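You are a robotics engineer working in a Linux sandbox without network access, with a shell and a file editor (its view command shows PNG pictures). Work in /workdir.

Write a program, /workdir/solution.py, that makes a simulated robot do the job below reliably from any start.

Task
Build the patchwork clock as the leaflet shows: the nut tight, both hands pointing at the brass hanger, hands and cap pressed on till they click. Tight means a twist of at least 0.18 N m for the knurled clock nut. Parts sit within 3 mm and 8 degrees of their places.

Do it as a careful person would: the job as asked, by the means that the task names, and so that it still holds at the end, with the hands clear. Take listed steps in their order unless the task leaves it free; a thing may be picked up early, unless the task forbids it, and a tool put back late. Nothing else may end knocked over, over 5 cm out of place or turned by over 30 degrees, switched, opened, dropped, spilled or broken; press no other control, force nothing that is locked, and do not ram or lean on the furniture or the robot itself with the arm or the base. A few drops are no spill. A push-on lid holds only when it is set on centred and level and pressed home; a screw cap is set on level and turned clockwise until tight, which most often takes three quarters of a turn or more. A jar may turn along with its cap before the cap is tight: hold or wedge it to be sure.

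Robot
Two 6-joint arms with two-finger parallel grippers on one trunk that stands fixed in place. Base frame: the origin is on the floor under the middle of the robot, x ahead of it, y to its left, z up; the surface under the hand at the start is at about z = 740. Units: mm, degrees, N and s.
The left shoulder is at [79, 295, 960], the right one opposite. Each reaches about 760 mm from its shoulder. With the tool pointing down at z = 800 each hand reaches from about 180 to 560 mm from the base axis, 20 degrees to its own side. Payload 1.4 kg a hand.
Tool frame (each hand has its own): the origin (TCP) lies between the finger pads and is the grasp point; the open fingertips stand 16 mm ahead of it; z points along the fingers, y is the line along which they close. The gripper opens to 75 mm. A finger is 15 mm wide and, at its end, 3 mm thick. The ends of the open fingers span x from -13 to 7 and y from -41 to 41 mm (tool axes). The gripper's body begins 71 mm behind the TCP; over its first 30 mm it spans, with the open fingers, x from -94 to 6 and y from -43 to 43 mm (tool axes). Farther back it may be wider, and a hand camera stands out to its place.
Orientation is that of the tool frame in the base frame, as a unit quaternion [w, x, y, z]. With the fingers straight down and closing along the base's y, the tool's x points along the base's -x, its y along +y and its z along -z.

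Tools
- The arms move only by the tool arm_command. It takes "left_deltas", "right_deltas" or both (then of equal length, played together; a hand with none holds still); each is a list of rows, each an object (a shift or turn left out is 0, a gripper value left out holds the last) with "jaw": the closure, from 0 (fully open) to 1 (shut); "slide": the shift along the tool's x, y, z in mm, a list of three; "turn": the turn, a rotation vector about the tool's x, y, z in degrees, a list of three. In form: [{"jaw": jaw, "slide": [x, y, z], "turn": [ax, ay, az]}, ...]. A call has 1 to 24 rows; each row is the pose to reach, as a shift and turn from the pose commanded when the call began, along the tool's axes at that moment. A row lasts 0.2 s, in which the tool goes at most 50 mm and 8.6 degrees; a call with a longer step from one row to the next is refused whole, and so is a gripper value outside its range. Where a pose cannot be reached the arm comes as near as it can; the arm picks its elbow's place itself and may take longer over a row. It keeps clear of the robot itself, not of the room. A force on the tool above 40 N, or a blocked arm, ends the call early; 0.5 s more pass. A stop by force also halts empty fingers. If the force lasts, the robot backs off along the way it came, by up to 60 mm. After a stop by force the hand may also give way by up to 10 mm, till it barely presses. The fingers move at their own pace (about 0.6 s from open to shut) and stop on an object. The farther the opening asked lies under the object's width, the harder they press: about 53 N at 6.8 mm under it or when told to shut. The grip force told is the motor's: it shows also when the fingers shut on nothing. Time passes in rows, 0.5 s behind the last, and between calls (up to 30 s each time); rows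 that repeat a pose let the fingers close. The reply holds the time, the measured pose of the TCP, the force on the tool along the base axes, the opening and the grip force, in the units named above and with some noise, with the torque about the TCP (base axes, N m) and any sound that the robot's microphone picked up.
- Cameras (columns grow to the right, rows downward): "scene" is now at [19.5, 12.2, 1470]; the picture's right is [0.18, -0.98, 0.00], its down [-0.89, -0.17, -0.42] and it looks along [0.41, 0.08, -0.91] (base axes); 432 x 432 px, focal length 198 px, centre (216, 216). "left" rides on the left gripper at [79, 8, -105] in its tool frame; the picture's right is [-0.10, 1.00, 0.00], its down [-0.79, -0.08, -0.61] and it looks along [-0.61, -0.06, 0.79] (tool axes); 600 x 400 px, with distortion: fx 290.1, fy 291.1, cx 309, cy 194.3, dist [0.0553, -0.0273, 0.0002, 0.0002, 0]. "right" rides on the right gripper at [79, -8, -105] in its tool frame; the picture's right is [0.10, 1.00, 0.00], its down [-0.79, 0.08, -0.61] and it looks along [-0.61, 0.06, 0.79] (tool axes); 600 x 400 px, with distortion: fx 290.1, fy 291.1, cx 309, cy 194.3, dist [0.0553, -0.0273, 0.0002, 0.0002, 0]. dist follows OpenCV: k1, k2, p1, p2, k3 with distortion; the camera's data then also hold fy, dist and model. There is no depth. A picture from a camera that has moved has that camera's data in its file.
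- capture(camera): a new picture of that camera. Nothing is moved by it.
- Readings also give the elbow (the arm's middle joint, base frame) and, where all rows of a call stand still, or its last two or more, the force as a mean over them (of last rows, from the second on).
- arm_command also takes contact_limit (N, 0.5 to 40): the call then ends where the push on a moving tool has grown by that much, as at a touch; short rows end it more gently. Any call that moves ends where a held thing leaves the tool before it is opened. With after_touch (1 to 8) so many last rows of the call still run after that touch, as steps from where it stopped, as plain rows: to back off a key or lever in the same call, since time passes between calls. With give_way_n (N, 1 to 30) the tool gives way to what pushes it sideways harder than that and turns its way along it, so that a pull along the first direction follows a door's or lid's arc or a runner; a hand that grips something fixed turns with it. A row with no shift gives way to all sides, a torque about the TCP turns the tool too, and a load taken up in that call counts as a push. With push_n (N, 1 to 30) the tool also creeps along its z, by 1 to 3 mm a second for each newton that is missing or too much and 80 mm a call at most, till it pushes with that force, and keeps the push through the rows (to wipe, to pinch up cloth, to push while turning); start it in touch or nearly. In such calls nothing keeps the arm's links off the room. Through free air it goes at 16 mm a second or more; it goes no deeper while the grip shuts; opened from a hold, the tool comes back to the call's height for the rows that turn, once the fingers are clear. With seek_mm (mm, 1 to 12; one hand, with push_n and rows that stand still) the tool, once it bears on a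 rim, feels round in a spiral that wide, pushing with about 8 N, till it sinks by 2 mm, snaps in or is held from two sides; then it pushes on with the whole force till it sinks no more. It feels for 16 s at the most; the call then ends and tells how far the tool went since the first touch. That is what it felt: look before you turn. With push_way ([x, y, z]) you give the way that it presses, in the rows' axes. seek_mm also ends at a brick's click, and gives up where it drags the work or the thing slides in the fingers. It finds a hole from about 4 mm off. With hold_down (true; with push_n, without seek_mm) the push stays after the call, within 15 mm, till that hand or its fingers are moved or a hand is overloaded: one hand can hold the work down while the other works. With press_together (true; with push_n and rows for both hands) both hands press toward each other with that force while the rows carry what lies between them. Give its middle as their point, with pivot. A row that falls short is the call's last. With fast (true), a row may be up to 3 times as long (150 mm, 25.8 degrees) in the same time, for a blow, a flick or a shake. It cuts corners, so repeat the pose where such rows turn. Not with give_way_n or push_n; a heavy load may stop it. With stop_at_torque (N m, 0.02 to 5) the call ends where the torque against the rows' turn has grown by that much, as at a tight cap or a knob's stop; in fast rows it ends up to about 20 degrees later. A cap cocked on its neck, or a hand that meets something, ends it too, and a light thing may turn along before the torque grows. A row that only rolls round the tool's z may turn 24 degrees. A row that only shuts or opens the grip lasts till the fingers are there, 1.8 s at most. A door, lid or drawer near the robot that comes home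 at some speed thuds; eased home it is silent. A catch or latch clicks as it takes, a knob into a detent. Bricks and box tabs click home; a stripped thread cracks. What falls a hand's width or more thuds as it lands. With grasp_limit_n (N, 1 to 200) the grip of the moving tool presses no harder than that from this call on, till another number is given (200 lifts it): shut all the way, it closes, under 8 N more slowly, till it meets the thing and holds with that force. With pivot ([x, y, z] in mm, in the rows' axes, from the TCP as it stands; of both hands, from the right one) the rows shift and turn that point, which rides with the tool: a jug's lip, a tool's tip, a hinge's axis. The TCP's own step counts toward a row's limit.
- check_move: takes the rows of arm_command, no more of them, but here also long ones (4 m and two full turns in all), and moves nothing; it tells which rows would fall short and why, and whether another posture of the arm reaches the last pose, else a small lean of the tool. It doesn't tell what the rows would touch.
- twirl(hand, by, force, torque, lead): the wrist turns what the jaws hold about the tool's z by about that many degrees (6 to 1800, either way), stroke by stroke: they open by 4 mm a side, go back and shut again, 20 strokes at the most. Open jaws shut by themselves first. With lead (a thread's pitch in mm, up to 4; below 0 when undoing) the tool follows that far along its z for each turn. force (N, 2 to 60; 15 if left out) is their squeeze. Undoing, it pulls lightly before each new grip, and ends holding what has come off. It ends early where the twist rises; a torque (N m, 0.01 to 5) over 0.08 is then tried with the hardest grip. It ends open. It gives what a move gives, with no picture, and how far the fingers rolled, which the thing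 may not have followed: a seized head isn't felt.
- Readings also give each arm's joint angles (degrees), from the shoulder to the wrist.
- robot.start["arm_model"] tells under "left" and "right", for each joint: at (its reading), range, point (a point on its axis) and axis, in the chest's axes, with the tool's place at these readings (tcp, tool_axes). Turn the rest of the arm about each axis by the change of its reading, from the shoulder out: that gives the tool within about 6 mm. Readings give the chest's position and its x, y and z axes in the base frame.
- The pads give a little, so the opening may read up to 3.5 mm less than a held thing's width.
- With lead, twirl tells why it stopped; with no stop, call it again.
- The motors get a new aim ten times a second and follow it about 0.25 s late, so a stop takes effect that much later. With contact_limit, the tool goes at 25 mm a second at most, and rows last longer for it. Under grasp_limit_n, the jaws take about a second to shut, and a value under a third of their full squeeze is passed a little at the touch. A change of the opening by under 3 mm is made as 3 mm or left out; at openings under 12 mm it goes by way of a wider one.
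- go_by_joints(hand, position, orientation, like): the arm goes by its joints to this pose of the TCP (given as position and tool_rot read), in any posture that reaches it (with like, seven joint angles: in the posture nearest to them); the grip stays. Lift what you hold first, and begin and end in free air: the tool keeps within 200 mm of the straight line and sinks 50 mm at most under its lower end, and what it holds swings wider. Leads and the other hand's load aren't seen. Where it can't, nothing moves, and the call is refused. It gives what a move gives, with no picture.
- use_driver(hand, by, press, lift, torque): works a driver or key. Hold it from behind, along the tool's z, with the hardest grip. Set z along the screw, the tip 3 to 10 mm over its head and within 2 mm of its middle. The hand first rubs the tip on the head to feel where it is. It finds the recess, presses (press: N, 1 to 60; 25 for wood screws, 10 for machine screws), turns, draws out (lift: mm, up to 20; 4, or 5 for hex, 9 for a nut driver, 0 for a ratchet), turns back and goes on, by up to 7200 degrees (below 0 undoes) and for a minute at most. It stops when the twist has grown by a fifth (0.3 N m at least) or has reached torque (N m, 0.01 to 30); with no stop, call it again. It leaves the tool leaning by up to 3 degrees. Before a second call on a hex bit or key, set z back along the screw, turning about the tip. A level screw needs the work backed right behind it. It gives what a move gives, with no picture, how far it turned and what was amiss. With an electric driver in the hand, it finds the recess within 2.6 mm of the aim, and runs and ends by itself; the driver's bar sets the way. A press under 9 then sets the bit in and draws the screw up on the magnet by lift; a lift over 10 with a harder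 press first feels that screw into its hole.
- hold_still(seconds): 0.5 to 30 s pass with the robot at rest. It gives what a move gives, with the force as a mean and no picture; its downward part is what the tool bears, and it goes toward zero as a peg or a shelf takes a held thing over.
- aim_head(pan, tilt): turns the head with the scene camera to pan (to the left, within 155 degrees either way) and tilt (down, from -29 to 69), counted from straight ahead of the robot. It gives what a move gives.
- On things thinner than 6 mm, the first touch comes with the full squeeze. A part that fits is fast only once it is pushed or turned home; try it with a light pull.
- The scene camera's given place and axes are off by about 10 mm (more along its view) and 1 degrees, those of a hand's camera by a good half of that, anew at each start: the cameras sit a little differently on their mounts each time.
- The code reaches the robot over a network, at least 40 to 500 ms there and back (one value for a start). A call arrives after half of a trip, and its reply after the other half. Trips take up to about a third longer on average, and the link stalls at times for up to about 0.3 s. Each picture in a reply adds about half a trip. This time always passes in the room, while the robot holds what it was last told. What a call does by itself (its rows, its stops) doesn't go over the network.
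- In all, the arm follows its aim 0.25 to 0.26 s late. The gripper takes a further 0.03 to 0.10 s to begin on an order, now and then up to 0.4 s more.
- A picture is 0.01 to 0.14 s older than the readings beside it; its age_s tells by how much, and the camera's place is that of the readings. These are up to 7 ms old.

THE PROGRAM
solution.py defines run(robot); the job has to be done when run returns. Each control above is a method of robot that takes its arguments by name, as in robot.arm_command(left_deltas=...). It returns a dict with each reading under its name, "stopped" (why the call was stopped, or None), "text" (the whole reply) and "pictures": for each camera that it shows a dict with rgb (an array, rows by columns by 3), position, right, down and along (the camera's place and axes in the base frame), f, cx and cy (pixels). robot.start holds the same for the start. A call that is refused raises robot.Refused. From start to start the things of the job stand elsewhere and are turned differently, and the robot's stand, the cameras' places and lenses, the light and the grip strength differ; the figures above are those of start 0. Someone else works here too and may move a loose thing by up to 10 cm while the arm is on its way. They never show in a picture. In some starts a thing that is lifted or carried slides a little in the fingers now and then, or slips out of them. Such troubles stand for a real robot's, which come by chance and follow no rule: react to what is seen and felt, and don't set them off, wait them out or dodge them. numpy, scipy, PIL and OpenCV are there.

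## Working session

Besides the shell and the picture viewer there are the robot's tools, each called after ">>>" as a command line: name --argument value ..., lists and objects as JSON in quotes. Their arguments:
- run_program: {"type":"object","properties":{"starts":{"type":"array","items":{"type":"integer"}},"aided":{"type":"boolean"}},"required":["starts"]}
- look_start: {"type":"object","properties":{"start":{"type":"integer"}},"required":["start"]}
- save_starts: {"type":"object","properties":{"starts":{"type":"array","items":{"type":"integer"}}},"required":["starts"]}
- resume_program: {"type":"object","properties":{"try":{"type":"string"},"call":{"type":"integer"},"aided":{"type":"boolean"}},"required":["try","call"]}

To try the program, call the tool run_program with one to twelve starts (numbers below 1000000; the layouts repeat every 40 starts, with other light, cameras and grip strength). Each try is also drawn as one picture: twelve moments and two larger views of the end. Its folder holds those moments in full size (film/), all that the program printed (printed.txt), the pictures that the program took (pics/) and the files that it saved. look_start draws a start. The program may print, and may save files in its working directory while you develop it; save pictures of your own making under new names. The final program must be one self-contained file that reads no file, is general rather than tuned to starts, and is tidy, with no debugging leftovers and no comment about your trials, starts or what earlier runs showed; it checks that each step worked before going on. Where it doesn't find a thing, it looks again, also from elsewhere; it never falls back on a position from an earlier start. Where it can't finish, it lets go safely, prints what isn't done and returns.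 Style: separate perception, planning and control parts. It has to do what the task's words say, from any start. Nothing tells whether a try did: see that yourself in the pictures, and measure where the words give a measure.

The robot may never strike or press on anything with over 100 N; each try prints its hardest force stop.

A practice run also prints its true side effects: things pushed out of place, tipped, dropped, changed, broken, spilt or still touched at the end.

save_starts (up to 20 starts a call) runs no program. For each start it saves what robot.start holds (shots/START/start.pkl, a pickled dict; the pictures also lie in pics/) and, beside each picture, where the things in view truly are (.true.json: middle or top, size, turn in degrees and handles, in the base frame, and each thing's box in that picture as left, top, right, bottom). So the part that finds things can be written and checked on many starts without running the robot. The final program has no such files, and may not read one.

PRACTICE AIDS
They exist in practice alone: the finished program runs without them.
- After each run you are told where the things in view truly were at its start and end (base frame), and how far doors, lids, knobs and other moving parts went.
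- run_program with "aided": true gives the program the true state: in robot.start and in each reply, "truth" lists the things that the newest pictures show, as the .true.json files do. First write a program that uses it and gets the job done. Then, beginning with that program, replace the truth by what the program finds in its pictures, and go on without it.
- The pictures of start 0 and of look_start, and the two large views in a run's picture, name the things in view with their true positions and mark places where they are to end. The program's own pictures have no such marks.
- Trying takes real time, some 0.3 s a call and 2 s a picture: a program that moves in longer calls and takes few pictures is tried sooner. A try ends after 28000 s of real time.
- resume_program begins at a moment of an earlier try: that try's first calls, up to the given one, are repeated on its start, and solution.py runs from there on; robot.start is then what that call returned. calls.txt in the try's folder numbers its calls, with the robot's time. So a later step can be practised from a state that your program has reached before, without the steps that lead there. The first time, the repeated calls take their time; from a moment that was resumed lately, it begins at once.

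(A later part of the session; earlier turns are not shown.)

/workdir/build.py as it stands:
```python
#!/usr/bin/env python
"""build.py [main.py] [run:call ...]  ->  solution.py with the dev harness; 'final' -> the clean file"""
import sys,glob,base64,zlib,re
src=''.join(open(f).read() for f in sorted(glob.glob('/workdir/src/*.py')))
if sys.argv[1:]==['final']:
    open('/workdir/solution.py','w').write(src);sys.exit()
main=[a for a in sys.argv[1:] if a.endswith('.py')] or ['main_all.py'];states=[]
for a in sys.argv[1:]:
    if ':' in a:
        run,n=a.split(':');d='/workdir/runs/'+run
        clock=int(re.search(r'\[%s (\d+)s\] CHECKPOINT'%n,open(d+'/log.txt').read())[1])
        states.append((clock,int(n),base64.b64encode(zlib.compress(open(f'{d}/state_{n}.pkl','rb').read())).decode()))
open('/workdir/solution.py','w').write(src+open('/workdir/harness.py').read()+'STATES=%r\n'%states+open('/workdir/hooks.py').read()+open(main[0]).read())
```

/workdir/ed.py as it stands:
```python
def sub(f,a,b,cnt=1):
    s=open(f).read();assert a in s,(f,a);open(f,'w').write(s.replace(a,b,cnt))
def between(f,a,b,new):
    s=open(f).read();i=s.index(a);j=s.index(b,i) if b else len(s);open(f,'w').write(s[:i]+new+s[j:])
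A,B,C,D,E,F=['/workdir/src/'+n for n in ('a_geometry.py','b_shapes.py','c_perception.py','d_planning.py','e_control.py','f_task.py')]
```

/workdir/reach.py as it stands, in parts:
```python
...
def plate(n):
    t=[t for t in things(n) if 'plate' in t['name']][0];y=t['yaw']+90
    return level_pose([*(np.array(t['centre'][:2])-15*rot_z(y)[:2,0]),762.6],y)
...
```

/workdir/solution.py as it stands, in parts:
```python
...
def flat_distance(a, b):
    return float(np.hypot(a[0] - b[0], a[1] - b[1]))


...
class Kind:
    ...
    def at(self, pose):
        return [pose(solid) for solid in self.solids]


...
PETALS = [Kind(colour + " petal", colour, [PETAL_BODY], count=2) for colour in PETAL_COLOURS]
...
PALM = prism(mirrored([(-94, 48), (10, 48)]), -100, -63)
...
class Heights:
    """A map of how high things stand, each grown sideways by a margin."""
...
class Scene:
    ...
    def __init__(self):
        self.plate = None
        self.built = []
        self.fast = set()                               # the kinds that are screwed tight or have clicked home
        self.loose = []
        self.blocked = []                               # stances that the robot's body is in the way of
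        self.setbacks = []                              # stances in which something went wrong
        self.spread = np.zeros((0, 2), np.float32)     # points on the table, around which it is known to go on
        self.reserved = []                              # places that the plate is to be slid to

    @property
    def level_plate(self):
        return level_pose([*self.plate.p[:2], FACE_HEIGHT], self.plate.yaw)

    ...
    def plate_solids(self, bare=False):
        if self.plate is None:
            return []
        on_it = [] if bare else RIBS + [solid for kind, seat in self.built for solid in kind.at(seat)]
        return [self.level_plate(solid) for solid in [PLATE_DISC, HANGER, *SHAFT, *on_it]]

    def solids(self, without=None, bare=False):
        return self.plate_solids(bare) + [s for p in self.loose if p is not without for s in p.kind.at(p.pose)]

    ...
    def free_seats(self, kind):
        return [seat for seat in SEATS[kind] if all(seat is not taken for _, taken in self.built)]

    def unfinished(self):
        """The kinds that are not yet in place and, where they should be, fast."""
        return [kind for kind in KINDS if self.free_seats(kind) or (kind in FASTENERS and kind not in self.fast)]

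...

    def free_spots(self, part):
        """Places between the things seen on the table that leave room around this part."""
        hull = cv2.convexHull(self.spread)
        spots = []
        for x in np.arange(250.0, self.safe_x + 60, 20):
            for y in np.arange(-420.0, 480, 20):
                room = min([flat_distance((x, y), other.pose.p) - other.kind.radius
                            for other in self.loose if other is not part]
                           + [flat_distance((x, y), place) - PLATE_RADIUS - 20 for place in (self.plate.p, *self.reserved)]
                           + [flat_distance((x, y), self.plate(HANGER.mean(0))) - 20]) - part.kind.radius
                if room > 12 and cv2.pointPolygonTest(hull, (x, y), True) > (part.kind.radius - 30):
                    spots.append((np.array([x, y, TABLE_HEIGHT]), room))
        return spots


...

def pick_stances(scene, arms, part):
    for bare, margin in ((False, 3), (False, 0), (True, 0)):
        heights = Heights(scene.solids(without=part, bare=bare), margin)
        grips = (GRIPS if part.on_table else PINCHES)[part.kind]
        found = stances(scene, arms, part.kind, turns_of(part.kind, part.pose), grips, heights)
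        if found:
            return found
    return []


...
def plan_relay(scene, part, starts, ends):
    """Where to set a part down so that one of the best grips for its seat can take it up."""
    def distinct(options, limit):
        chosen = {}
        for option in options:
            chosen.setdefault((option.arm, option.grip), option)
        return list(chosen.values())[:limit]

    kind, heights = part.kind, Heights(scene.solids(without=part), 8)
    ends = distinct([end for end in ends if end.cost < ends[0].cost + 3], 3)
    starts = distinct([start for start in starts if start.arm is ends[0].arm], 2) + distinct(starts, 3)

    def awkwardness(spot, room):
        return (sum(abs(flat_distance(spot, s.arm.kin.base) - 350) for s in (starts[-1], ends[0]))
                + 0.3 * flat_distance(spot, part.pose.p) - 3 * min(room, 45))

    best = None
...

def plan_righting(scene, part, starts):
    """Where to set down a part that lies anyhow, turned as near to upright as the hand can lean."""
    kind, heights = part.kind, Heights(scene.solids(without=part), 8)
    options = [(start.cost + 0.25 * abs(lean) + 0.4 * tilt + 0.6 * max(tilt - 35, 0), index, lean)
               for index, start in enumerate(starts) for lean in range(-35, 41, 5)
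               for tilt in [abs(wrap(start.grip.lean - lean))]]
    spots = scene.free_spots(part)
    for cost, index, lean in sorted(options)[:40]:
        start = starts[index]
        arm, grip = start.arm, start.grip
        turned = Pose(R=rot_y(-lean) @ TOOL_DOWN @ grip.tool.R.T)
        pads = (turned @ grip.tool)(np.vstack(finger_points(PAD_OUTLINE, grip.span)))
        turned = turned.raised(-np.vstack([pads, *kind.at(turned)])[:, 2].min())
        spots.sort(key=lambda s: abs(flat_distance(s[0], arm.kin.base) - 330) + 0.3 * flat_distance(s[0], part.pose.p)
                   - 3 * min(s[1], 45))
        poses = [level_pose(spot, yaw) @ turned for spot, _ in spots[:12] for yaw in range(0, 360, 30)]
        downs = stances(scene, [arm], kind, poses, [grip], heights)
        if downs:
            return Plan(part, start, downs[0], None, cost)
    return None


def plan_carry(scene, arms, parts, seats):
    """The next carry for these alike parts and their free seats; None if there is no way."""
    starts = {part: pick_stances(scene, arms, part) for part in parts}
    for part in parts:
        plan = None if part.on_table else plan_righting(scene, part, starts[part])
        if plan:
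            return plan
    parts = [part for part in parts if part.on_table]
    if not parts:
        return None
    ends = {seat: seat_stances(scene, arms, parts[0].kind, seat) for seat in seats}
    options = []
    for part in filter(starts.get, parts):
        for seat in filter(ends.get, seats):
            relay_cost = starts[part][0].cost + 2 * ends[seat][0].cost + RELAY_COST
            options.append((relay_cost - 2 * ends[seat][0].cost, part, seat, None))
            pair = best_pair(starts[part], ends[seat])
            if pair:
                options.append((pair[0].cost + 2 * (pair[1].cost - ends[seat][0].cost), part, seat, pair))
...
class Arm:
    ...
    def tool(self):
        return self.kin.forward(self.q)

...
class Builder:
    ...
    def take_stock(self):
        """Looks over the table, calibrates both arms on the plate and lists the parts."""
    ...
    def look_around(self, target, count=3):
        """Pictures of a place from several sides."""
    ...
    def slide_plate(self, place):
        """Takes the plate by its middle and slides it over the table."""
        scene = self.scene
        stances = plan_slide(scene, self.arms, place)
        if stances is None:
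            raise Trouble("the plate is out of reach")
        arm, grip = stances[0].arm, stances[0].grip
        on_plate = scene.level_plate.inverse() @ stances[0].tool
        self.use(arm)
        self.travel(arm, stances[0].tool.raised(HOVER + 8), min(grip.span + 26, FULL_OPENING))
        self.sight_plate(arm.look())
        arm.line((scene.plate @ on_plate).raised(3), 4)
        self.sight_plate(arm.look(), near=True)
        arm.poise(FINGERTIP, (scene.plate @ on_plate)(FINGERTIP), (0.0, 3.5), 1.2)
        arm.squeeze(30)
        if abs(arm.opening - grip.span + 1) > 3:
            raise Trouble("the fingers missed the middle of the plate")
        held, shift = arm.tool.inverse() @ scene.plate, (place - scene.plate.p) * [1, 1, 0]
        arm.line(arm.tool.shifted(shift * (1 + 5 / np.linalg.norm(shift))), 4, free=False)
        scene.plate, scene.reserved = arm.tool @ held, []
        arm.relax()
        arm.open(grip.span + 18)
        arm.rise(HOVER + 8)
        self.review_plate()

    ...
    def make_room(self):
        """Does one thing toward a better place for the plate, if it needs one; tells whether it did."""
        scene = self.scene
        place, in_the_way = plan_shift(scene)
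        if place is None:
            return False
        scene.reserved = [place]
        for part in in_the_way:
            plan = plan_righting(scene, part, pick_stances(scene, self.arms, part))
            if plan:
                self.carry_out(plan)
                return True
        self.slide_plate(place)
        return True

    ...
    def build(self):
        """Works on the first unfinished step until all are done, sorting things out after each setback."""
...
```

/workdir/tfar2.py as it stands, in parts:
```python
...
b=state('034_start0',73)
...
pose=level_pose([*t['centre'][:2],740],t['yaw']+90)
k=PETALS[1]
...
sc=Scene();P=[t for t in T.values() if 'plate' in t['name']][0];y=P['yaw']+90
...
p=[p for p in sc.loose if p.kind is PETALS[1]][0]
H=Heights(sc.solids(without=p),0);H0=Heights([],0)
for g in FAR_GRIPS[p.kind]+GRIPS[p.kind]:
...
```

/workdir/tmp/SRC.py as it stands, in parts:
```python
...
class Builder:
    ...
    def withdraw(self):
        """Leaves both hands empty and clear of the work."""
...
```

```bash
cd /workdir; cat > tmp/e1.py <<'E'
from ed import *
sub(D,'''    def solids(self, without=None, bare=False):
        return self.plate_solids(bare) + [s for p in self.loose if p is not without for s in p.kind.at(p.pose)]''',
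'''    def solids(self, without=(), bare=False):
        return self.plate_solids(bare) + [s for p in self.loose if p not in without for s in p.kind.at(p.pose)]''')
sub(D,'''def pick_stances(scene, arms, part):''','''def pick_stances(scene, arms, part, ignored=()):''')
sub(D,'scene.solids(without=part, bare=bare)','scene.solids([part, *ignored], bare)')
sub(D,'Heights(scene.solids(without=part), 8)','Heights(scene.solids([part]), 8)',2)
sub(D,'''def plan_carry(scene, arms, parts, seats):''','''def plan_clearing(scene, arms, part):
    """A carry that takes away a neighbour which keeps the hand from a part."""
    near = [other for other in scene.loose if other is not part and flat_distance(other.pose.p, part.pose.p) < 190]
    for others in [[other] for other in near] + list(itertools.combinations(near, 2)):
        if pick_stances(scene, arms, part, others):
            return plan_righting(scene, others[0], pick_stances(scene, arms, others[0]))
    return None


def plan_carry(scene, arms, parts, seats):''')
sub(D,'''    for part in parts:
        plan = None if part.on_table else plan_righting(scene, part, starts[part])
        if plan:
            return plan
''','''    for part in parts:
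        if not starts[part]:
            plan = plan_clearing(scene, arms, part)
        else:
            plan = None if part.on_table else plan_righting(scene, part, starts[part])
        if plan:
            return plan
''')
E
PYTHONPATH=. python tmp/e1.py; grep -n "without=" src/*.py; cat >> tfar2.py <<'E'
import time;t=time.time()
pl=plan_carry(sc,b.arms,[p for p in sc.loose if p.kind is PETALS[1]],sc.free_seats(PETALS[1]))
print(pl.part.kind.name,pl.part.pose.p,pl.end.pose.p,time.time()-t)
E
sed -i 's/without=p)/[p])/' tfar2.py; python tfar2.py | tail -1
cat > main_all.py <<'E'
LIMIT = 1700
def main(b):
    try:
        if not STATE: b.take_stock()
        b.build()
    except Trouble as e: print('stopping:', e)
    b.withdraw()
    left = b.scene.unfinished()
    print("not done: " + ", ".join(kind.name for kind in left) if left else "the clock is built", b.scene.skews and {k.name[:4]: round(v, 1) for k, v in b.scene.skews.items()})
    if b.scene.plate is not None:
        b.look_around(b.scene.level_plate.p, 2)
        b.withdraw()
E
./build.py main_all.py; python -m py_compile solution.py && echo ok; df -h /workdir | tail -1; du -sh runs
```

```text
src/d_planning.py:71:    def solids(self, without=(), bare=False):
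47 36.3 15.4 1.2933239691592462 -2.872686289816329 1.2933239691592462 9.127313710183671
ok
/dev/vda        252G  5.7G   76G   7% /
3.7G	runsTraceback (most recent call last):
  File "/workdir/tfar2.py", line 37, in <module>
    pl=plan_carry(sc,b.arms,[p for p in sc.loose if p.kind is PETALS[1]],sc.free_seats(PETALS[1]))
  File "SRC", line 1291, in plan_carry
  File "SRC", line 1282, in plan_clearing
  File "SRC", line 1261, in plan_righting
  File "SRC", line 1050, in free_spots
cv2.error: OpenCV(4.12.0) /io/opencv/modules/imgproc/src/geometry.cpp:105: error: (-215:Assertion failed) total >= 0 && (depth == CV_32S || depth == CV_32F) in function 'pointPolygonTest'
```

```bash
cd /workdir; sed -i 's/^import time;t=time.time()/sc.spread=np.float32([part.pose.p[:2] for part in sc.loose] + list(sc.plate(PLATE_DISC)[:, :2]));import time;t=time.time()/' tfar2.py; python tfar2.py | tail -1
```

```text
pink petal [524. -72. 740.] [490. -40. 740.] 0.28377389907836914
```

```bash
cd /workdir; cat > tmp/e1.py <<'E'
from ed import *
sub(D,'''        self.reserved = []                              # places that the plate is to be slid to
''','')
sub(D,'''    def free_spots(self, part):
        """Places between the things seen on the table that leave room around this part."""''','''    def free_spots(self, part, reserved=()):
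        """Places between the things seen on the table that leave room around this part and the reserved places."""''')
sub(D,'(self.plate.p, *self.reserved)','(self.plate.p, *reserved)')
sub(D,'''def plan_righting(scene, part, starts):''','''def plan_righting(scene, part, starts, reserved=()):''')
sub(D,'''    spots = scene.free_spots(part)
''','''    spots = scene.free_spots(part, reserved)
''')
sub(D,'''        if pick_stances(scene, arms, part, others):
            return plan_righting(scene, others[0], pick_stances(scene, arms, others[0]))
''','''        for stance in pick_stances(scene, arms, part, others)[:1]:
            return plan_righting(scene, others[0], pick_stances(scene, arms, others[0]), [stance.tool(PALM.mean(0))])
''')
sub(F,'''        scene.plate, scene.reserved = arm.tool @ held, []''','''        scene.plate = arm.tool @ held''')
sub(F,'''        scene.reserved = [place]
''','')
sub(F,'plan = plan_righting(scene, part, pick_stances(scene, self.arms, part))','plan = plan_righting(scene, part, pick_stances(scene, self.arms, part), [place])')
E
PYTHONPATH=. python tmp/e1.py; python tfar2.py | tail -1; ./build.py main_all.py; python -m py_compile solution.py && echo ok
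```

```text
pink petal [524. -72. 740.] [470. -20. 740.] 0.22691082954406738
ok
```

>>> run_program --starts '[0,1,2,3,4,5,6,8,9,10,12,15]' --aided true

```text
start 0: the program ran to its end; ended at 2937 s after 1512 calls; force stops 0; side effects: none; picture: runs/036_start0/film.png
truly, at the start (base frame, mm): clock back plate middle [495.0, 125.0, 777.0], turned -90.0 degrees; red fabric petal middle [473.0, -235.0, 746.0], turned 21.0 degrees; yellow fabric petal middle [568.0, 270.0, 746.0], turned -33.0 degrees; green fabric petal middle [341.0, -296.0, 746.0], turned -148.0 degrees; blue fabric petal middle [540.0, 477.0, 746.0], turned -69.0 degrees; purple fabric petal middle [323.0, 296.0, 746.0], turned 106.0 degrees; pink fabric petal middle [436.0, -70.0, 746.0], turned 123.0 degrees; red fabric petal middle [322.0, 221.0, 746.0], turned -127.0 degrees; yellow fabric petal middle [652.0, -73.0, 746.0], turned 39.0 degrees; green fabric petal middle [412.0, 595.0, 746.0], turned -116.0 degrees; blue fabric petal middle [540.0, -56.0, 746.0], turned 114.0 degrees; purple fabric petal middle [323.0, 113.0, 746.0], turned 41.0 degrees; pink fabric petal middle [376.0, 450.0, 746.0], turned 78.0 degrees; centre medallion middle [412.0, 297.0, 744.0], turned 159.0 degrees; knurled clock nut middle [438.0, 379.0, 744.0], turned -96.0 degrees; short hour hand middle [352.0, -95.0, 743.0], turned 95.0 degrees
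truly, at the end (base frame, mm): clock back plate middle [426.0, 163.0, 777.0], turned -89.0 degrees; red fabric petal middle [465.0, 164.0, 770.0], turned -91.0 degrees; yellow fabric petal middle [364.0, 188.0, 770.0], turned 59.0 degrees; green fabric petal middle [439.0, 117.0, 770.0], turned -151.0 degrees; blue fabric petal middle [410.0, 216.0, 770.0], turned 0.0 degrees; purple fabric petal middle [386.0, 116.0, 770.0], turned 150.0 degrees; pink fabric petal middle [366.0, 135.0, 770.0], turned 120.0 degrees; red fabric petal middle [358.0, 161.0, 770.0], turned 90.0 degrees; yellow fabric petal middle [458.0, 137.0, 770.0], turned -121.0 degrees; green fabric petal middle [383.0, 208.0, 770.0], turned 29.0 degrees; blue fabric petal middle [413.0, 109.0, 770.0], turned 180.0 degrees; purple fabric petal middle [437.0, 209.0, 770.0], turned -30.0 degrees; pink fabric petal middle [457.0, 190.0, 770.0], turned -60.0 degrees; centre medallion middle [411.0, 163.0, 780.0], turned 64.0 degrees; knurled clock nut middle [411.0, 162.0, 788.0], turned -175.0 degrees; short hour hand middle [432.0, 163.0, 797.0], turned -89.0 degrees
the plate is not where it was; trying again
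the plate is not where it was; trying again
the fingers missed their hold at the shaft; trying again
the hour hand does not go onto the shaft; trying again
the minute hand does not go onto the shaft; trying again
the clock is built {'hour': 1.0, 'minu': 0.5}
calls 1512 clock 2937.1 cpu 128

start 1: the program ran to its end; ended at 2823 s after 1330 calls; force stops 0; side effects: none; picture: runs/036_start1/film.png
truly, at the start (base frame, mm): clock back plate middle [395.0, -10.0, 777.0], turned -88.0 degrees; red fabric petal middle [419.0, -387.0, 746.0], turned -46.0 degrees; yellow fabric petal middle [472.0, 415.0, 746.0], turned 127.0 degrees; green fabric petal middle [359.0, -171.0, 746.0], turned 41.0 degrees; blue fabric petal middle [515.0, 256.0, 746.0], turned 93.0 degrees; purple fabric petal middle [271.0, 368.0, 746.0], turned 167.0 degrees; pink fabric petal middle [429.0, -507.0, 746.0], turned 28.0 degrees; red fabric petal middle [363.0, 263.0, 746.0], turned -18.0 degrees; yellow fabric petal middle [534.0, -374.0, 746.0], turned 90.0 degrees; green fabric petal middle [222.0, 59.0, 746.0], turned -166.0 degrees; blue fabric petal middle [563.0, -151.0, 746.0], turned -88.0 degrees; purple fabric petal middle [487.0, -197.0, 746.0], turned -180.0 degrees; pink fabric petal middle [375.0, 176.0, 746.0], turned -58.0 degrees; centre medallion middle [496.0, 145.0, 744.0], turned 25.0 degrees; knurled clock nut middle [335.0, 333.0, 744.0], turned -125.0 degrees; short hour hand middle [285.0, -357.0, 743.0], turned 128.0 degrees
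truly, at the end (base frame, mm): clock back plate middle [368.0, -27.0, 777.0], turned -85.0 degrees; red fabric petal middle [300.0, -33.0, 770.0], turned 94.0 degrees; yellow fabric petal middle [401.0, -51.0, 770.0], turned -116.0 degrees; green fabric petal middle [323.0, 16.0, 770.0], turned 35.0 degrees; blue fabric petal middle [349.0, 25.0, 770.0], turned 4.0 degrees; purple fabric petal middle [331.0, -77.0, 770.0], turned 153.0 degrees; pink fabric petal middle [309.0, -59.0, 770.0], turned 123.0 degrees; red fabric petal middle [406.0, -24.0, 770.0], turned -87.0 degrees; yellow fabric petal middle [305.0, -5.0, 770.0], turned 63.0 degrees; green fabric petal middle [384.0, -72.0, 770.0], turned -147.0 degrees; blue fabric petal middle [358.0, -81.0, 770.0], turned -177.0 degrees; purple fabric petal middle [376.0, 20.0, 770.0], turned -27.0 degrees; pink fabric petal middle [397.0, 2.0, 770.0], turned -58.0 degrees; centre medallion middle [353.0, -28.0, 780.0], turned 161.0 degrees; knurled clock nut middle [353.0, -28.0, 788.0], turned 135.0 degrees; short hour hand middle [374.0, -27.0, 797.0], turned -86.0 degrees
the plate is not where it was; trying again
the purple petal does not go onto its rib; trying again
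the fingers missed their hold at the shaft; trying again
the hour hand does not go onto the shaft; trying again
something is in the way of the right hand; trying again
something is in the way of the right hand; trying again
something is in the way of the right hand; trying again
something is in the way of the right hand; trying again
something is in the way of the right hand; trying again
something is in the way of the right hand; trying again
something is in the way of the right hand; trying again
something is in the way of the right hand; trying again
stopping: there is no headway with the minute hand
not done: minute hand, cap {'hour': -2.4, 'minu': 2.4}
calls 1330 clock 2822.4 cpu 125

start 2: the program ran to its end; ended at 1841 s after 965 calls; force stops 0; side effects: none; picture: runs/036_start2/film.png
truly, at the start (base frame, mm): clock back plate middle [312.0, 87.0, 777.0], turned 87.0 degrees; red fabric petal middle [339.0, -404.0, 746.0], turned -119.0 degrees; yellow fabric petal middle [492.0, 118.0, 746.0], turned -108.0 degrees; green fabric petal middle [250.0, -95.0, 746.0], turned -158.0 degrees; blue fabric petal middle [551.0, 269.0, 746.0], turned 28.0 degrees; purple fabric petal middle [393.0, 250.0, 746.0], turned -106.0 degrees; pink fabric petal middle [551.0, -158.0, 746.0], turned 33.0 degrees; red fabric petal middle [293.0, 226.0, 746.0], turned 88.0 degrees; yellow fabric petal middle [509.0, -332.0, 746.0], turned -61.0 degrees; green fabric petal middle [401.0, 411.0, 746.0], turned -40.0 degrees; blue fabric petal middle [353.0, -122.0, 746.0], turned -100.0 degrees; purple fabric petal middle [596.0, -244.0, 746.0], turned 150.0 degrees; pink fabric petal middle [299.0, 303.0, 746.0], turned -158.0 degrees; centre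 medallion middle [601.0, 361.0, 744.0], turned -148.0 degrees; knurled clock nut middle [472.0, 22.0, 744.0], turned -178.0 degrees; short hour hand middle [196.0, -247.0, 743.0], turned 2.0 degrees
truly, at the end (base frame, mm): clock back plate middle [287.0, 92.0, 777.0], turned 83.0 degrees; red fabric petal middle [250.0, 96.0, 770.0], turned 83.0 degrees; yellow fabric petal middle [345.0, 58.0, 770.0], turned -127.0 degrees; green fabric petal middle [281.0, 138.0, 770.0], turned 22.0 degrees; blue fabric petal middle [309.0, 143.0, 770.0], turned -7.0 degrees; purple fabric petal middle [270.0, 47.0, 770.0], turned 145.0 degrees; pink fabric petal middle [551.0, -158.0, 746.0], turned 33.0 degrees; red fabric petal middle [355.0, 84.0, 770.0], turned -96.0 degrees; yellow fabric petal middle [259.0, 121.0, 770.0], turned 53.0 degrees; green fabric petal middle [323.0, 41.0, 770.0], turned -157.0 degrees; blue fabric petal middle [296.0, 36.0, 770.0], turned 173.0 degrees; purple fabric petal middle [596.0, -244.0, 746.0], turned 149.0 degrees; pink fabric petal middle [299.0, 303.0, 746.0], turned -158.0 degrees; centre medallion middle [601.0, 361.0, 744.0], turned -148.0 degrees; knurled clock nut middle [472.0, 22.0, 744.0], turned -178.0 degrees; short hour hand middle [196.0, -247.0, 743.0], turned 2.0 degrees
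 go onto its rib; trying again
the right arm stopped: stopped in row 9 (right hand): the held thing left the tool; the commanded pose is now the measured one; trying again
something is in the way of the left hand; trying again
the purple petal does not go onto its rib; trying again
something is in the way of the right hand; trying again
a move of the right arm was refused: row 15 steps farther than a row can; nothing moved; trying again
a move of the right arm was refused: row 15 steps farther than a row can; nothing moved; trying again
a move of the right arm was refused: row 15 steps farther than a row can; nothing moved; trying again
a move of the right arm was refused: row 15 steps farther than a row can; nothing moved; trying again
a move of the right arm was refused: row 15 steps farther than a row can; nothing moved; trying again
a move of the right arm was refused: row 15 steps farther than a row can; nothing moved; trying again
a move of the right arm was refused: row 15 steps farther than a row can; nothing moved; trying again
a move of the right arm was refused: row 15 steps farther than a row can; nothing moved; trying again
a move of the right arm was refused: row 15 steps farther than a row can; nothing moved; trying again
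a move of the right arm was refused: row 15 steps farther than a row can; nothing moved; trying again
a move of the right arm was refused: row 15 steps farther than a row can; nothing moved; trying again
a move of the right arm was refused: row 15 steps farther than a row can; nothing moved; trying again
a move of the right arm was refused: row 15 steps farther than a row can; nothing moved; trying again
a move of the right arm was refused: row 15 steps farther than a row can; nothing moved; trying again
a move of the right arm was refused: row 15 steps farther than a row can; nothing moved; trying again
stopping: there is no headway with the purple petal
a move of the right arm was refused: row 15 steps farther than a row can; nothing moved
a move of the right arm was refused: row 15 steps farther than a row can; nothing moved
a move of the right arm was refused: row 15 steps farther than a row can; nothing moved
not done: purple petal, pink petal, medallion, nut, hour hand, minute hand, cap {}
ne 1579, in send
    raise Trouble(f"a move of the {self.side} arm was refused: {refusal}")
<run_path>.Trouble: a move of the right arm was refused: row 15 steps farther than a row can; nothing moved

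calls 946 clock 1834.7 cpu 106

start 3: the program ran to its end; ended at 2098 s after 1065 calls; force stops 0; side effects: none; picture: runs/036_start3/film.png
truly, at the start (base frame, mm): clock back plate middle [505.0, 139.0, 777.0], turned -180.0 degrees; red fabric petal middle [260.0, -307.0, 746.0], turned 59.0 degrees; yellow fabric petal middle [466.0, 365.0, 746.0], turned -44.0 degrees; green fabric petal middle [573.0, -105.0, 746.0], turned 151.0 degrees; blue fabric petal middle [387.0, 511.0, 746.0], turned 49.0 degrees; purple fabric petal middle [336.0, 182.0, 746.0], turned -10.0 degrees; pink fabric petal middle [681.0, -188.0, 746.0], turned 46.0 degrees; red fabric petal middle [599.0, 415.0, 746.0], turned 165.0 degrees; yellow fabric petal middle [306.0, -27.0, 746.0], turned -32.0 degrees; green fabric petal middle [588.0, 336.0, 746.0], turned -70.0 degrees; blue fabric petal middle [520.0, -282.0, 746.0], turned 1.0 degrees; purple fabric petal middle [323.0, 89.0, 746.0], turned 38.0 degrees; pink fabric petal middle [273.0, 345.0, 746.0], turned -32.0 degrees; centre medallion middle [362.0, 398.0, 744.0], turned 3.0 degrees; knurled clock nut middle [494.0, 558.0, 744.0], turned -77.0 degrees; short hour hand middle [396.0, -116.0, 743.0], turned 55.0 degrees
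truly, at the end (base frame, mm): clock back plate middle [427.0, 158.0, 777.0], turned -168.0 degrees; red fabric petal middle [413.0, 226.0, 770.0], turned 12.0 degrees; yellow fabric petal middle [440.0, 224.0, 770.0], turned -19.0 degrees; green fabric petal middle [384.0, 138.0, 770.0], turned 131.0 degrees; blue fabric petal middle [476.0, 184.0, 770.0], turned -80.0 degrees; purple fabric petal middle [475.0, 156.0, 770.0], turned -110.0 degrees; pink fabric petal middle [459.0, 133.0, 770.0], turned -139.0 degrees; red fabric petal middle [435.0, 121.0, 770.0], turned -170.0 degrees; yellow fabric petal middle [407.0, 123.0, 770.0], turned 160.0 degrees; green fabric petal middle [464.0, 209.0, 770.0], turned -49.0 degrees; blue fabric petal middle [371.0, 163.0, 770.0], turned 101.0 degrees; purple fabric petal middle [373.0, 190.0, 770.0], turned 72.0 degrees; pink fabric petal middle [388.0, 213.0, 770.0], turned 42.0 degrees; centre medallion middle [424.0, 173.0, 780.0], turned -13.0 degrees; knurled clock nut middle [424.0, 173.0, 788.0], turned -137.0 degrees; short hour hand middle [430.0, 154.0, 797.0], turned -163.0 degrees
stopping: there is no headway with the hour hand
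not done: hour hand, minute hand, cap {'hour': 5.7}
calls 1065 clock 2098.0 cpu 88

start 4: the program ran to its end; ended at 3446 s after 1701 calls; force stops 0; side effects: dp hour is still touched; picture: runs/036_start4/film.png
truly, at the start (base frame, mm): clock back plate middle [396.0, 107.0, 777.0], turned -90.0 degrees; red fabric petal middle [371.0, -37.0, 746.0], turned -151.0 degrees; yellow fabric petal middle [364.0, 436.0, 746.0], turned 110.0 degrees; green fabric petal middle [420.0, -150.0, 746.0], turned 80.0 degrees; blue fabric petal middle [506.0, 465.0, 746.0], turned -28.0 degrees; purple fabric petal middle [525.0, 333.0, 746.0], turned -178.0 degrees; pink fabric petal middle [513.0, -44.0, 746.0], turned -47.0 degrees; red fabric petal middle [214.0, 115.0, 746.0], turned -22.0 degrees; yellow fabric petal middle [551.0, 52.0, 746.0], turned 13.0 degrees; green fabric petal middle [294.0, 353.0, 746.0], turned 99.0 degrees; blue fabric petal middle [561.0, -276.0, 746.0], turned -52.0 degrees; purple fabric petal middle [228.0, -96.0, 746.0], turned -137.0 degrees; pink fabric petal middle [562.0, 160.0, 746.0], turned 2.0 degrees; centre medallion middle [359.0, 536.0, 744.0], turned 122.0 degrees; knurled clock nut middle [364.0, 327.0, 744.0], turned 52.0 degrees; short hour hand middle [353.0, -329.0, 743.0], turned 157.0 degrees
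truly, at the end (base frame, mm): clock back plate middle [391.0, 91.0, 777.0], turned -77.0 degrees; red fabric petal middle [324.0, 75.0, 770.0], turned 102.0 degrees; yellow fabric petal middle [428.0, 72.0, 770.0], turned -109.0 degrees; green fabric petal middle [340.0, 126.0, 770.0], turned 41.0 degrees; blue fabric petal middle [389.0, 35.0, 770.0], turned -169.0 degrees; purple fabric petal middle [361.0, 36.0, 770.0], turned 161.0 degrees; pink fabric petal middle [338.0, 51.0, 770.0], turned 132.0 degrees; red fabric petal middle [429.0, 100.0, 770.0], turned -79.0 degrees; yellow fabric petal middle [325.0, 103.0, 770.0], turned 72.0 degrees; green fabric petal middle [414.0, 48.0, 770.0], turned -139.0 degrees; blue fabric petal middle [364.0, 139.0, 770.0], turned 12.0 degrees; purple fabric petal middle [392.0, 139.0, 770.0], turned -19.0 degrees; pink fabric petal middle [416.0, 124.0, 770.0], turned -49.0 degrees; centre medallion middle [377.0, 87.0, 780.0], turned -114.0 degrees; knurled clock nut middle [377.0, 87.0, 788.0], turned -23.0 degrees; short hour hand middle [397.0, 91.0, 805.0], turned -77.0 degrees
the plate is not where it was; trying again
the yellow petal does not go onto its rib; trying again
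the plate is not where it was; trying again
the yellow petal does not go onto its rib; trying again
the green petal has moved; trying again
the blue petal does not go onto its rib; trying again
the blue petal is no longer there; trying again
the purple petal is no longer there; trying again
the purple petal is no longer there; trying again
the purple petal is no longer there; trying again
the purple petal is no longer there; trying again
the pink petal does not go onto its rib; trying again
the pink petal does not go onto its rib; trying again
the pink petal does not go onto its rib; trying again
s": deltas}, **options)
  File "solution.py", line 2508, in call
    if s.n > s.limit: raise RuntimeError('call limit')
                      ^^^^^^^^^^^^^^^^^^^^^^^^^^^^^^^^
RuntimeError: call limit

calls 1701 clock 3445.5 cpu 157

start 5: the program ran to its end; ended at 3677 s after 1701 calls; force stops 0; side effects: dp hour is still touched; dp hour does not stay where it was left; picture: runs/036_start5/film.png
truly, at the start (base frame, mm): clock back plate middle [411.0, 65.0, 777.0], turned -80.0 degrees; red fabric petal middle [440.0, -212.0, 746.0], turned -161.0 degrees; yellow fabric petal middle [589.0, 75.0, 746.0], turned -54.0 degrees; green fabric petal middle [389.0, -134.0, 746.0], turned 91.0 degrees; blue fabric petal middle [531.0, 217.0, 746.0], turned -88.0 degrees; purple fabric petal middle [473.0, 408.0, 746.0], turned 164.0 degrees; pink fabric petal middle [551.0, -100.0, 746.0], turned -16.0 degrees; red fabric petal middle [329.0, 304.0, 746.0], turned -97.0 degrees; yellow fabric petal middle [576.0, -340.0, 746.0], turned -109.0 degrees; green fabric petal middle [640.0, 218.0, 746.0], turned 142.0 degrees; blue fabric petal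 middle [633.0, -100.0, 746.0], turned -104.0 degrees; purple fabric petal middle [319.0, -411.0, 746.0], turned -150.0 degrees; pink fabric petal middle [646.0, 427.0, 746.0], turned 6.0 degrees; centre medallion middle [576.0, 312.0, 744.0], turned 132.0 degrees; knurled clock nut middle [618.0, 146.0, 744.0], turned -31.0 degrees; short hour hand middle [467.0, -292.0, 743.0], turned -68.0 degrees
truly, at the end (base frame, mm): clock back plate middle [345.0, 74.0, 777.0], turned -82.0 degrees; red fabric petal middle [382.0, 80.0, 770.0], turned -84.0 degrees; yellow fabric petal middle [280.0, 92.0, 770.0], turned 66.0 degrees; green fabric petal middle [297.0, 114.0, 770.0], turned 37.0 degrees; blue fabric petal middle [322.0, 125.0, 770.0], turned 7.0 degrees; purple fabric petal middle [350.0, 122.0, 770.0], turned -23.0 degrees; pink fabric petal middle [288.0, 39.0, 770.0], turned 127.0 degrees; red fabric petal middle [277.0, 65.0, 770.0], turned 96.0 degrees; yellow fabric petal middle [379.0, 53.0, 770.0], turned -113.0 degrees; green fabric petal middle [362.0, 31.0, 770.0], turned -143.0 degrees; blue fabric petal middle [337.0, 20.0, 770.0], turned -173.0 degrees; purple fabric petal middle [310.0, 23.0, 770.0], turned 157.0 degrees; pink fabric petal middle [371.0, 105.0, 770.0], turned -54.0 degrees; centre medallion middle [330.0, 73.0, 780.0], turned 159.0 degrees; knurled clock nut middle [330.0, 72.0, 788.0], turned -109.0 degrees; short hour hand middle [350.0, 76.0, 806.0], turned -80.0 degrees
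the pink petal does not go onto its rib; trying again
the pink petal does not go onto its rib; trying again
the purple petal is no longer there; trying again
the pink petal does not go onto its rib; trying again
the pink petal does not go onto its rib; trying again
the hour hand does not go down the shaft; trying again
the hour hand does not go onto the shaft; trying again
the hour hand has moved; trying again
the hour hand does not go onto the shaft; trying again
~~~~~^^^^^^^^^^^^^^^^^^
  File "solution.py", line 2508, in call
    if s.n > s.limit: raise RuntimeError('call limit')
                      ^^^^^^^^^^^^^^^^^^^^^^^^^^^^^^^^
RuntimeError: call limit

calls 1701 clock 3677.2 cpu 181

start 6: the program ran to its end; ended at 3451 s after 1480 calls; force stops 0; side effects: none; picture: runs/036_start6/film.png
truly, at the start (base frame, mm): clock back plate middle [495.0, 75.0, 777.0], turned -90.0 degrees; red fabric petal middle [616.0, -193.0, 746.0], turned 92.0 degrees; yellow fabric petal middle [444.0, 287.0, 746.0], turned -1.0 degrees; green fabric petal middle [314.0, 49.0, 746.0], turned -43.0 degrees; blue fabric petal middle [625.0, 315.0, 746.0], turned 48.0 degrees; purple fabric petal middle [330.0, 449.0, 746.0], turned -160.0 degrees; pink fabric petal middle [510.0, -100.0, 746.0], turned -36.0 degrees; red fabric petal middle [580.0, 410.0, 746.0], turned 172.0 degrees; green fabric petal middle [377.0, 276.0, 746.0], turned 102.0 degrees; blue fabric petal middle [426.0, -132.0, 746.0], turned -72.0 degrees; purple fabric petal middle [330.0, -116.0, 746.0], turned -15.0 degrees; pink fabric petal middle [600.0, -87.0, 746.0], turned 173.0 degrees; centre medallion middle [314.0, 356.0, 744.0], turned -17.0 degrees; knurled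 clock nut middle [418.0, 466.0, 744.0], turned -149.0 degrees; short hour hand middle [328.0, -328.0, 743.0], turned 74.0 degrees; long minute hand middle [447.0, -294.0, 743.0], turned -128.0 degrees
truly, at the end (base frame, mm): clock back plate middle [432.0, 99.0, 777.0], turned -96.0 degrees; red fabric petal middle [471.0, 95.0, 770.0], turned -98.0 degrees; yellow fabric petal middle [374.0, 131.0, 770.0], turned 54.0 degrees; green fabric petal middle [396.0, 148.0, 770.0], turned 24.0 degrees; blue fabric petal middle [423.0, 153.0, 770.0], turned -6.0 degrees; purple fabric petal middle [387.0, 57.0, 770.0], turned 143.0 degrees; pink fabric petal middle [466.0, 122.0, 770.0], turned -67.0 degrees; red fabric petal middle [365.0, 106.0, 770.0], turned 83.0 degrees; yellow fabric petal middle [461.0, 69.0, 770.0], turned -128.0 degrees; green fabric petal middle [439.0, 52.0, 770.0], turned -157.0 degrees; blue fabric petal middle [412.0, 47.0, 770.0], turned 173.0 degrees; purple fabric petal middle [449.0, 144.0, 770.0], turned -37.0 degrees; pink fabric petal middle [369.0, 78.0, 770.0], turned 113.0 degrees; centre medallion middle [417.0, 100.0, 780.0], turned -43.0 degrees; knurled clock nut middle [417.0, 100.0, 788.0], turned 133.0 degrees; short hour hand middle [438.0, 98.0, 797.0], turned -96.0 degrees
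something is in the way of the left hand; trying again
the red petal has moved; trying again
the fingers missed their hold at the shaft; trying again
the plate is not where it was; trying again
the hour hand does not go onto the shaft; trying again
the minute hand does not go onto the shaft; trying again
the clock is built {'hour': 0.1, 'minu': -0.8}
calls 1480 clock 3450.9 cpu 133

start 8: the program ran to its end; ended at 3310 s after 1701 calls; force stops 0; side effects: dp minute is still touched; picture: runs/036_start8/film.png
truly, at the start (base frame, mm): clock back plate middle [504.0, 95.0, 777.0], turned 5.0 degrees; red fabric petal middle [269.0, -3.0, 746.0], turned -69.0 degrees; yellow fabric petal middle [357.0, 328.0, 746.0], turned 91.0 degrees; green fabric petal middle [336.0, -128.0, 746.0], turned 82.0 degrees; blue fabric petal middle [470.0, 356.0, 746.0], turned 36.0 degrees; purple fabric petal middle [274.0, 259.0, 746.0], turned 45.0 degrees; pink fabric petal middle [564.0, -240.0, 746.0], turned -18.0 degrees; red fabric petal middle [589.0, 395.0, 746.0], turned -34.0 degrees; yellow fabric petal middle [489.0, -111.0, 746.0], turned 141.0 degrees; green fabric petal middle [531.0, 271.0, 746.0], turned -159.0 degrees; blue fabric petal middle [259.0, -99.0, 746.0], turned -159.0 degrees; purple fabric petal middle [345.0, 13.0, 746.0], turned 10.0 degrees; pink fabric petal middle [292.0, 465.0, 746.0], turned 2.0 degrees; centre medallion middle [303.0, 156.0, 744.0], turned 61.0 degrees; knurled clock nut middle [541.0, 479.0, 744.0], turned -166.0 degrees; short hour hand middle [385.0, -260.0, 743.0], turned -131.0 degrees
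truly, at the end (base frame, mm): clock back plate middle [436.0, 181.0, 777.0], turned 0.0 degrees; red fabric petal middle [436.0, 112.0, 770.0], turned 178.0 degrees; yellow fabric petal middle [462.0, 212.0, 770.0], turned -32.0 degrees; green fabric petal middle [482.0, 192.0, 770.0], turned -62.0 degrees; blue fabric petal middle [489.0, 166.0, 770.0], turned -92.0 degrees; purple fabric petal middle [390.0, 192.0, 770.0], turned 57.0 degrees; pink fabric petal middle [463.0, 119.0, 770.0], turned -152.0 degrees; red fabric petal middle [436.0, 219.0, 770.0], turned -2.0 degrees; yellow fabric petal middle [409.0, 119.0, 770.0], turned 148.0 degrees; green fabric petal middle [389.0, 139.0, 770.0], turned 117.0 degrees; blue fabric petal middle [382.0, 166.0, 770.0], turned 87.0 degrees; purple fabric petal middle [482.0, 139.0, 770.0], turned -122.0 degrees; pink fabric petal middle [409.0, 212.0, 770.0], turned 28.0 degrees; centre medallion middle [435.0, 167.0, 780.0], turned -119.0 degrees; knurled clock nut middle [436.0, 166.0, 788.0], turned 137.0 degrees; short hour hand middle [436.0, 186.0, 797.0], turned -1.0 degrees
the red petal does not go onto its rib; trying again
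the pink petal does not go onto its rib; trying again
the pink petal does not go onto its rib; trying again
the pink petal has moved; trying again
the pink petal has moved; trying again
something is in the way of the left hand; trying again
the pink petal has moved; trying again
the hour hand does not go onto the shaft; trying again
the hour hand does not go onto the shaft; trying again
the hour hand does not go onto the shaft; trying again
~~~~~^^^^^^^^^^^^^^^^^^
  File "solution.py", line 2508, in call
    if s.n > s.limit: raise RuntimeError('call limit')
                      ^^^^^^^^^^^^^^^^^^^^^^^^^^^^^^^^
RuntimeError: call limit

calls 1701 clock 3309.5 cpu 164

start 9: the program ran to its end; ended at 3449 s after 1646 calls; force stops 0; side effects: none; picture: runs/036_start9/film.png
truly, at the start (base frame, mm): clock back plate middle [409.0, 14.0, 777.0], turned -87.0 degrees; red fabric petal middle [475.0, -311.0, 746.0], turned -77.0 degrees; yellow fabric petal middle [568.0, 201.0, 746.0], turned 52.0 degrees; green fabric petal middle [276.0, -273.0, 746.0], turned -43.0 degrees; blue fabric petal middle [577.0, 113.0, 746.0], turned 25.0 degrees; purple fabric petal middle [381.0, 289.0, 746.0], turned 89.0 degrees; pink fabric petal middle [488.0, -428.0, 746.0], turned -49.0 degrees; red fabric petal middle [251.0, 50.0, 746.0], turned 157.0 degrees; yellow fabric petal middle [373.0, -322.0, 746.0], turned 125.0 degrees; green fabric petal middle [390.0, 166.0, 746.0], turned 19.0 degrees; blue fabric petal middle [586.0, -107.0, 746.0], turned -75.0 degrees; purple fabric petal middle [422.0, -138.0, 746.0], turned 3.0 degrees; pink fabric petal middle [282.0, 260.0, 746.0], turned -24.0 degrees; centre medallion middle [485.0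, 357.0, 744.0], turned -87.0 degrees; knurled clock nut middle [623.0, 367.0, 744.0], turned 22.0 degrees; short hour hand middle [277.0, -387.0, 743.0], turned 97.0 degrees
truly, at the end (base frame, mm): clock back plate middle [358.0, 47.0, 777.0], turned -105.0 degrees; red fabric petal middle [292.0, 65.0, 770.0], turned 74.0 degrees; yellow fabric petal middle [306.0, 89.0, 770.0], turned 44.0 degrees; green fabric petal middle [358.0, 0.0, 770.0], turned -167.0 degrees; blue fabric petal middle [358.0, 103.0, 770.0], turned -16.0 degrees; purple fabric petal middle [306.0, 14.0, 770.0], turned 134.0 degrees; pink fabric petal middle [293.0, 37.0, 770.0], turned 104.0 degrees; red fabric petal middle [396.0, 37.0, 770.0], turned -107.0 degrees; yellow fabric petal middle [382.0, 14.0, 770.0], turned -137.0 degrees; green fabric petal middle [330.0, 103.0, 770.0], turned 14.0 degrees; blue fabric petal middle [330.0, 0.0, 770.0], turned 163.0 degrees; purple fabric petal middle [382.0, 89.0, 770.0], turned -46.0 degrees; pink fabric petal middle [396.0, 65.0, 770.0], turned -77.0 degrees; centre medallion middle [344.0, 52.0, 780.0], turned 11.0 degrees; knurled clock nut middle [344.0, 51.0, 788.0], turned -69.0 degrees; short hour hand middle [364.0, 46.0, 797.0], turned -104.0 degrees
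the yellow petal has moved; trying again
the yellow petal has moved; trying again
the pink petal does not go onto its rib; trying again
the fingers missed their hold at the shaft; trying again
something is in the way of the right hand; trying again
the right arm stopped: stopped in row 7 (right hand): the arm was blocked (forearm on something outside); the commanded pose is now the measured one; trying again
the right arm stopped: stopped in row 1 (right hand): the arm was blocked (forearm on something outside); the commanded pose is now the measured one; trying again
the right arm stopped: stopped in row 7 (right hand): the arm was blocked; the commanded pose is now the measured one; trying again
the minute hand does not show in the fingers; trying again
something is in the way of the left hand; trying again
something is in the way of the left hand; trying again
something is in the way of the left hand; trying again
something is in the way of the left hand; trying again
something is in the way of the left hand; trying again
something is in the way of the left hand; trying again
something is in the way of the left hand; trying again
stopping: there is no headway with the cap
not done: cap {'hour': 0.9, 'minu': -0.2}
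calls 1646 clock 3448.9 cpu 178

start 10: the program ran to its end; ended at 3197 s after 1701 calls; force stops 0; side effects: none; picture: runs/036_start10/film.png
truly, at the start (base frame, mm): clock back plate middle [395.0, 25.0, 777.0], turned -90.0 degrees; red fabric petal middle [225.0, -406.0, 746.0], turned -140.0 degrees; yellow fabric petal middle [351.0, 192.0, 746.0], turned 96.0 degrees; green fabric petal middle [236.0, -138.0, 746.0], turned -105.0 degrees; blue fabric petal middle [317.0, 286.0, 746.0], turned -155.0 degrees; purple fabric petal middle [302.0, 388.0, 746.0], turned -136.0 degrees; pink fabric petal middle [547.0, -245.0, 746.0], turned -105.0 degrees; red fabric petal middle [620.0, 390.0, 746.0], turned 139.0 degrees; yellow fabric petal middle [555.0, 84.0, 746.0], turned 61.0 degrees; green fabric petal middle [204.0, 30.0, 746.0], turned -174.0 degrees; blue fabric petal middle [365.0, -174.0, 746.0], turned 11.0 degrees; purple fabric petal middle [358.0, -486.0, 746.0], turned 159.0 degrees; pink fabric petal middle [214.0, 169.0, 746.0], turned 126.0 degrees; centre medallion middle [473.0, 279.0, 744.0], turned 122.0 degrees; knurled clock nut middle [480.0, 196.0, 744.0], turned -173.0 degrees; short hour hand middle [353.0, -279.0, 743.0], turned -10.0 degrees
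truly, at the end (base frame, mm): clock back plate middle [378.0, 51.0, 777.0], turned -96.0 degrees; red fabric petal middle [310.0, 57.0, 770.0], turned 83.0 degrees; yellow fabric petal middle [320.0, 83.0, 770.0], turned 53.0 degrees; green fabric petal middle [385.0, 4.0, 770.0], turned -158.0 degrees; blue fabric petal middle [358.0, -1.0, 770.0], turned 172.0 degrees; purple fabric petal middle [332.0, 9.0, 770.0], turned 142.0 degrees; pink fabric petal middle [315.0, 30.0, 770.0], turned 112.0 degrees; red fabric petal middle [416.0, 47.0, 770.0], turned -98.0 degrees; yellow fabric petal middle [407.0, 21.0, 770.0], turned -128.0 degrees; green fabric petal middle [341.0, 100.0, 770.0], turned 23.0 degrees; blue fabric petal middle [368.0, 105.0, 770.0], turned -7.0 degrees; purple fabric petal middle [394.0, 96.0, 770.0], turned -37.0 degrees; pink fabric petal middle [412.0, 74.0, 770.0], turned -68.0 degrees; centre medallion middle [364.0, 52.0, 780.0], turned -10.0 degrees; knurled clock nut middle [363.0, 52.0, 788.0], turned 113.0 degrees; short hour hand middle [254.0, -115.0, 743.0], turned -165.0 degrees
the red petal does not go onto its rib; trying again
the pink petal is no longer there; trying again
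the hour hand does not go onto the shaft; trying again
the hour hand does not go onto the shaft; trying again
the hour hand does not go onto the shaft; trying again
the hour hand does not go onto the shaft; trying again
the hour hand does not go onto the shaft; trying again
s": deltas}, **options)
  File "solution.py", line 2508, in call
    if s.n > s.limit: raise RuntimeError('call limit')
                      ^^^^^^^^^^^^^^^^^^^^^^^^^^^^^^^^
RuntimeError: call limit

calls 1701 clock 3196.7 cpu 173

start 12: the program ran to its end; ended at 3834 s after 1701 calls; force stops 0; side effects: none; picture: runs/036_start12/film.png
truly, at the start (base frame, mm): clock back plate middle [480.0, 155.0, 777.0], turned -96.0 degrees; red fabric petal middle [509.0, -356.0, 746.0], turned 21.0 degrees; yellow fabric petal middle [649.0, 287.0, 746.0], turned 44.0 degrees; green fabric petal middle [337.0, -32.0, 746.0], turned -92.0 degrees; blue fabric petal middle [539.0, 355.0, 746.0], turned 145.0 degrees; purple fabric petal middle [435.0, 372.0, 746.0], turned -79.0 degrees; pink fabric petal middle [507.0, -68.0, 746.0], turned 107.0 degrees; red fabric petal middle [395.0, 548.0, 746.0], turned -29.0 degrees; yellow fabric petal middle [606.0, -31.0, 746.0], turned -119.0 degrees; green fabric petal middle [503.0, 547.0, 746.0], turned -168.0 degrees; blue fabric petal middle [658.0, 63.0, 746.0], turned -6.0 degrees; purple fabric petal middle [306.0, 174.0, 746.0], turned -16.0 degrees; pink fabric petal middle [325.0, 371.0, 746.0], turned -111.0 degrees; centre medallion middle [535.0, 465.0, 744.0], turned 80.0 degrees; knurled clock nut middle [592.0, 536.0, 744.0], turned -56.0 degrees; short hour hand middle [383.0, -219.0, 743.0], turned 111.0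 degrees
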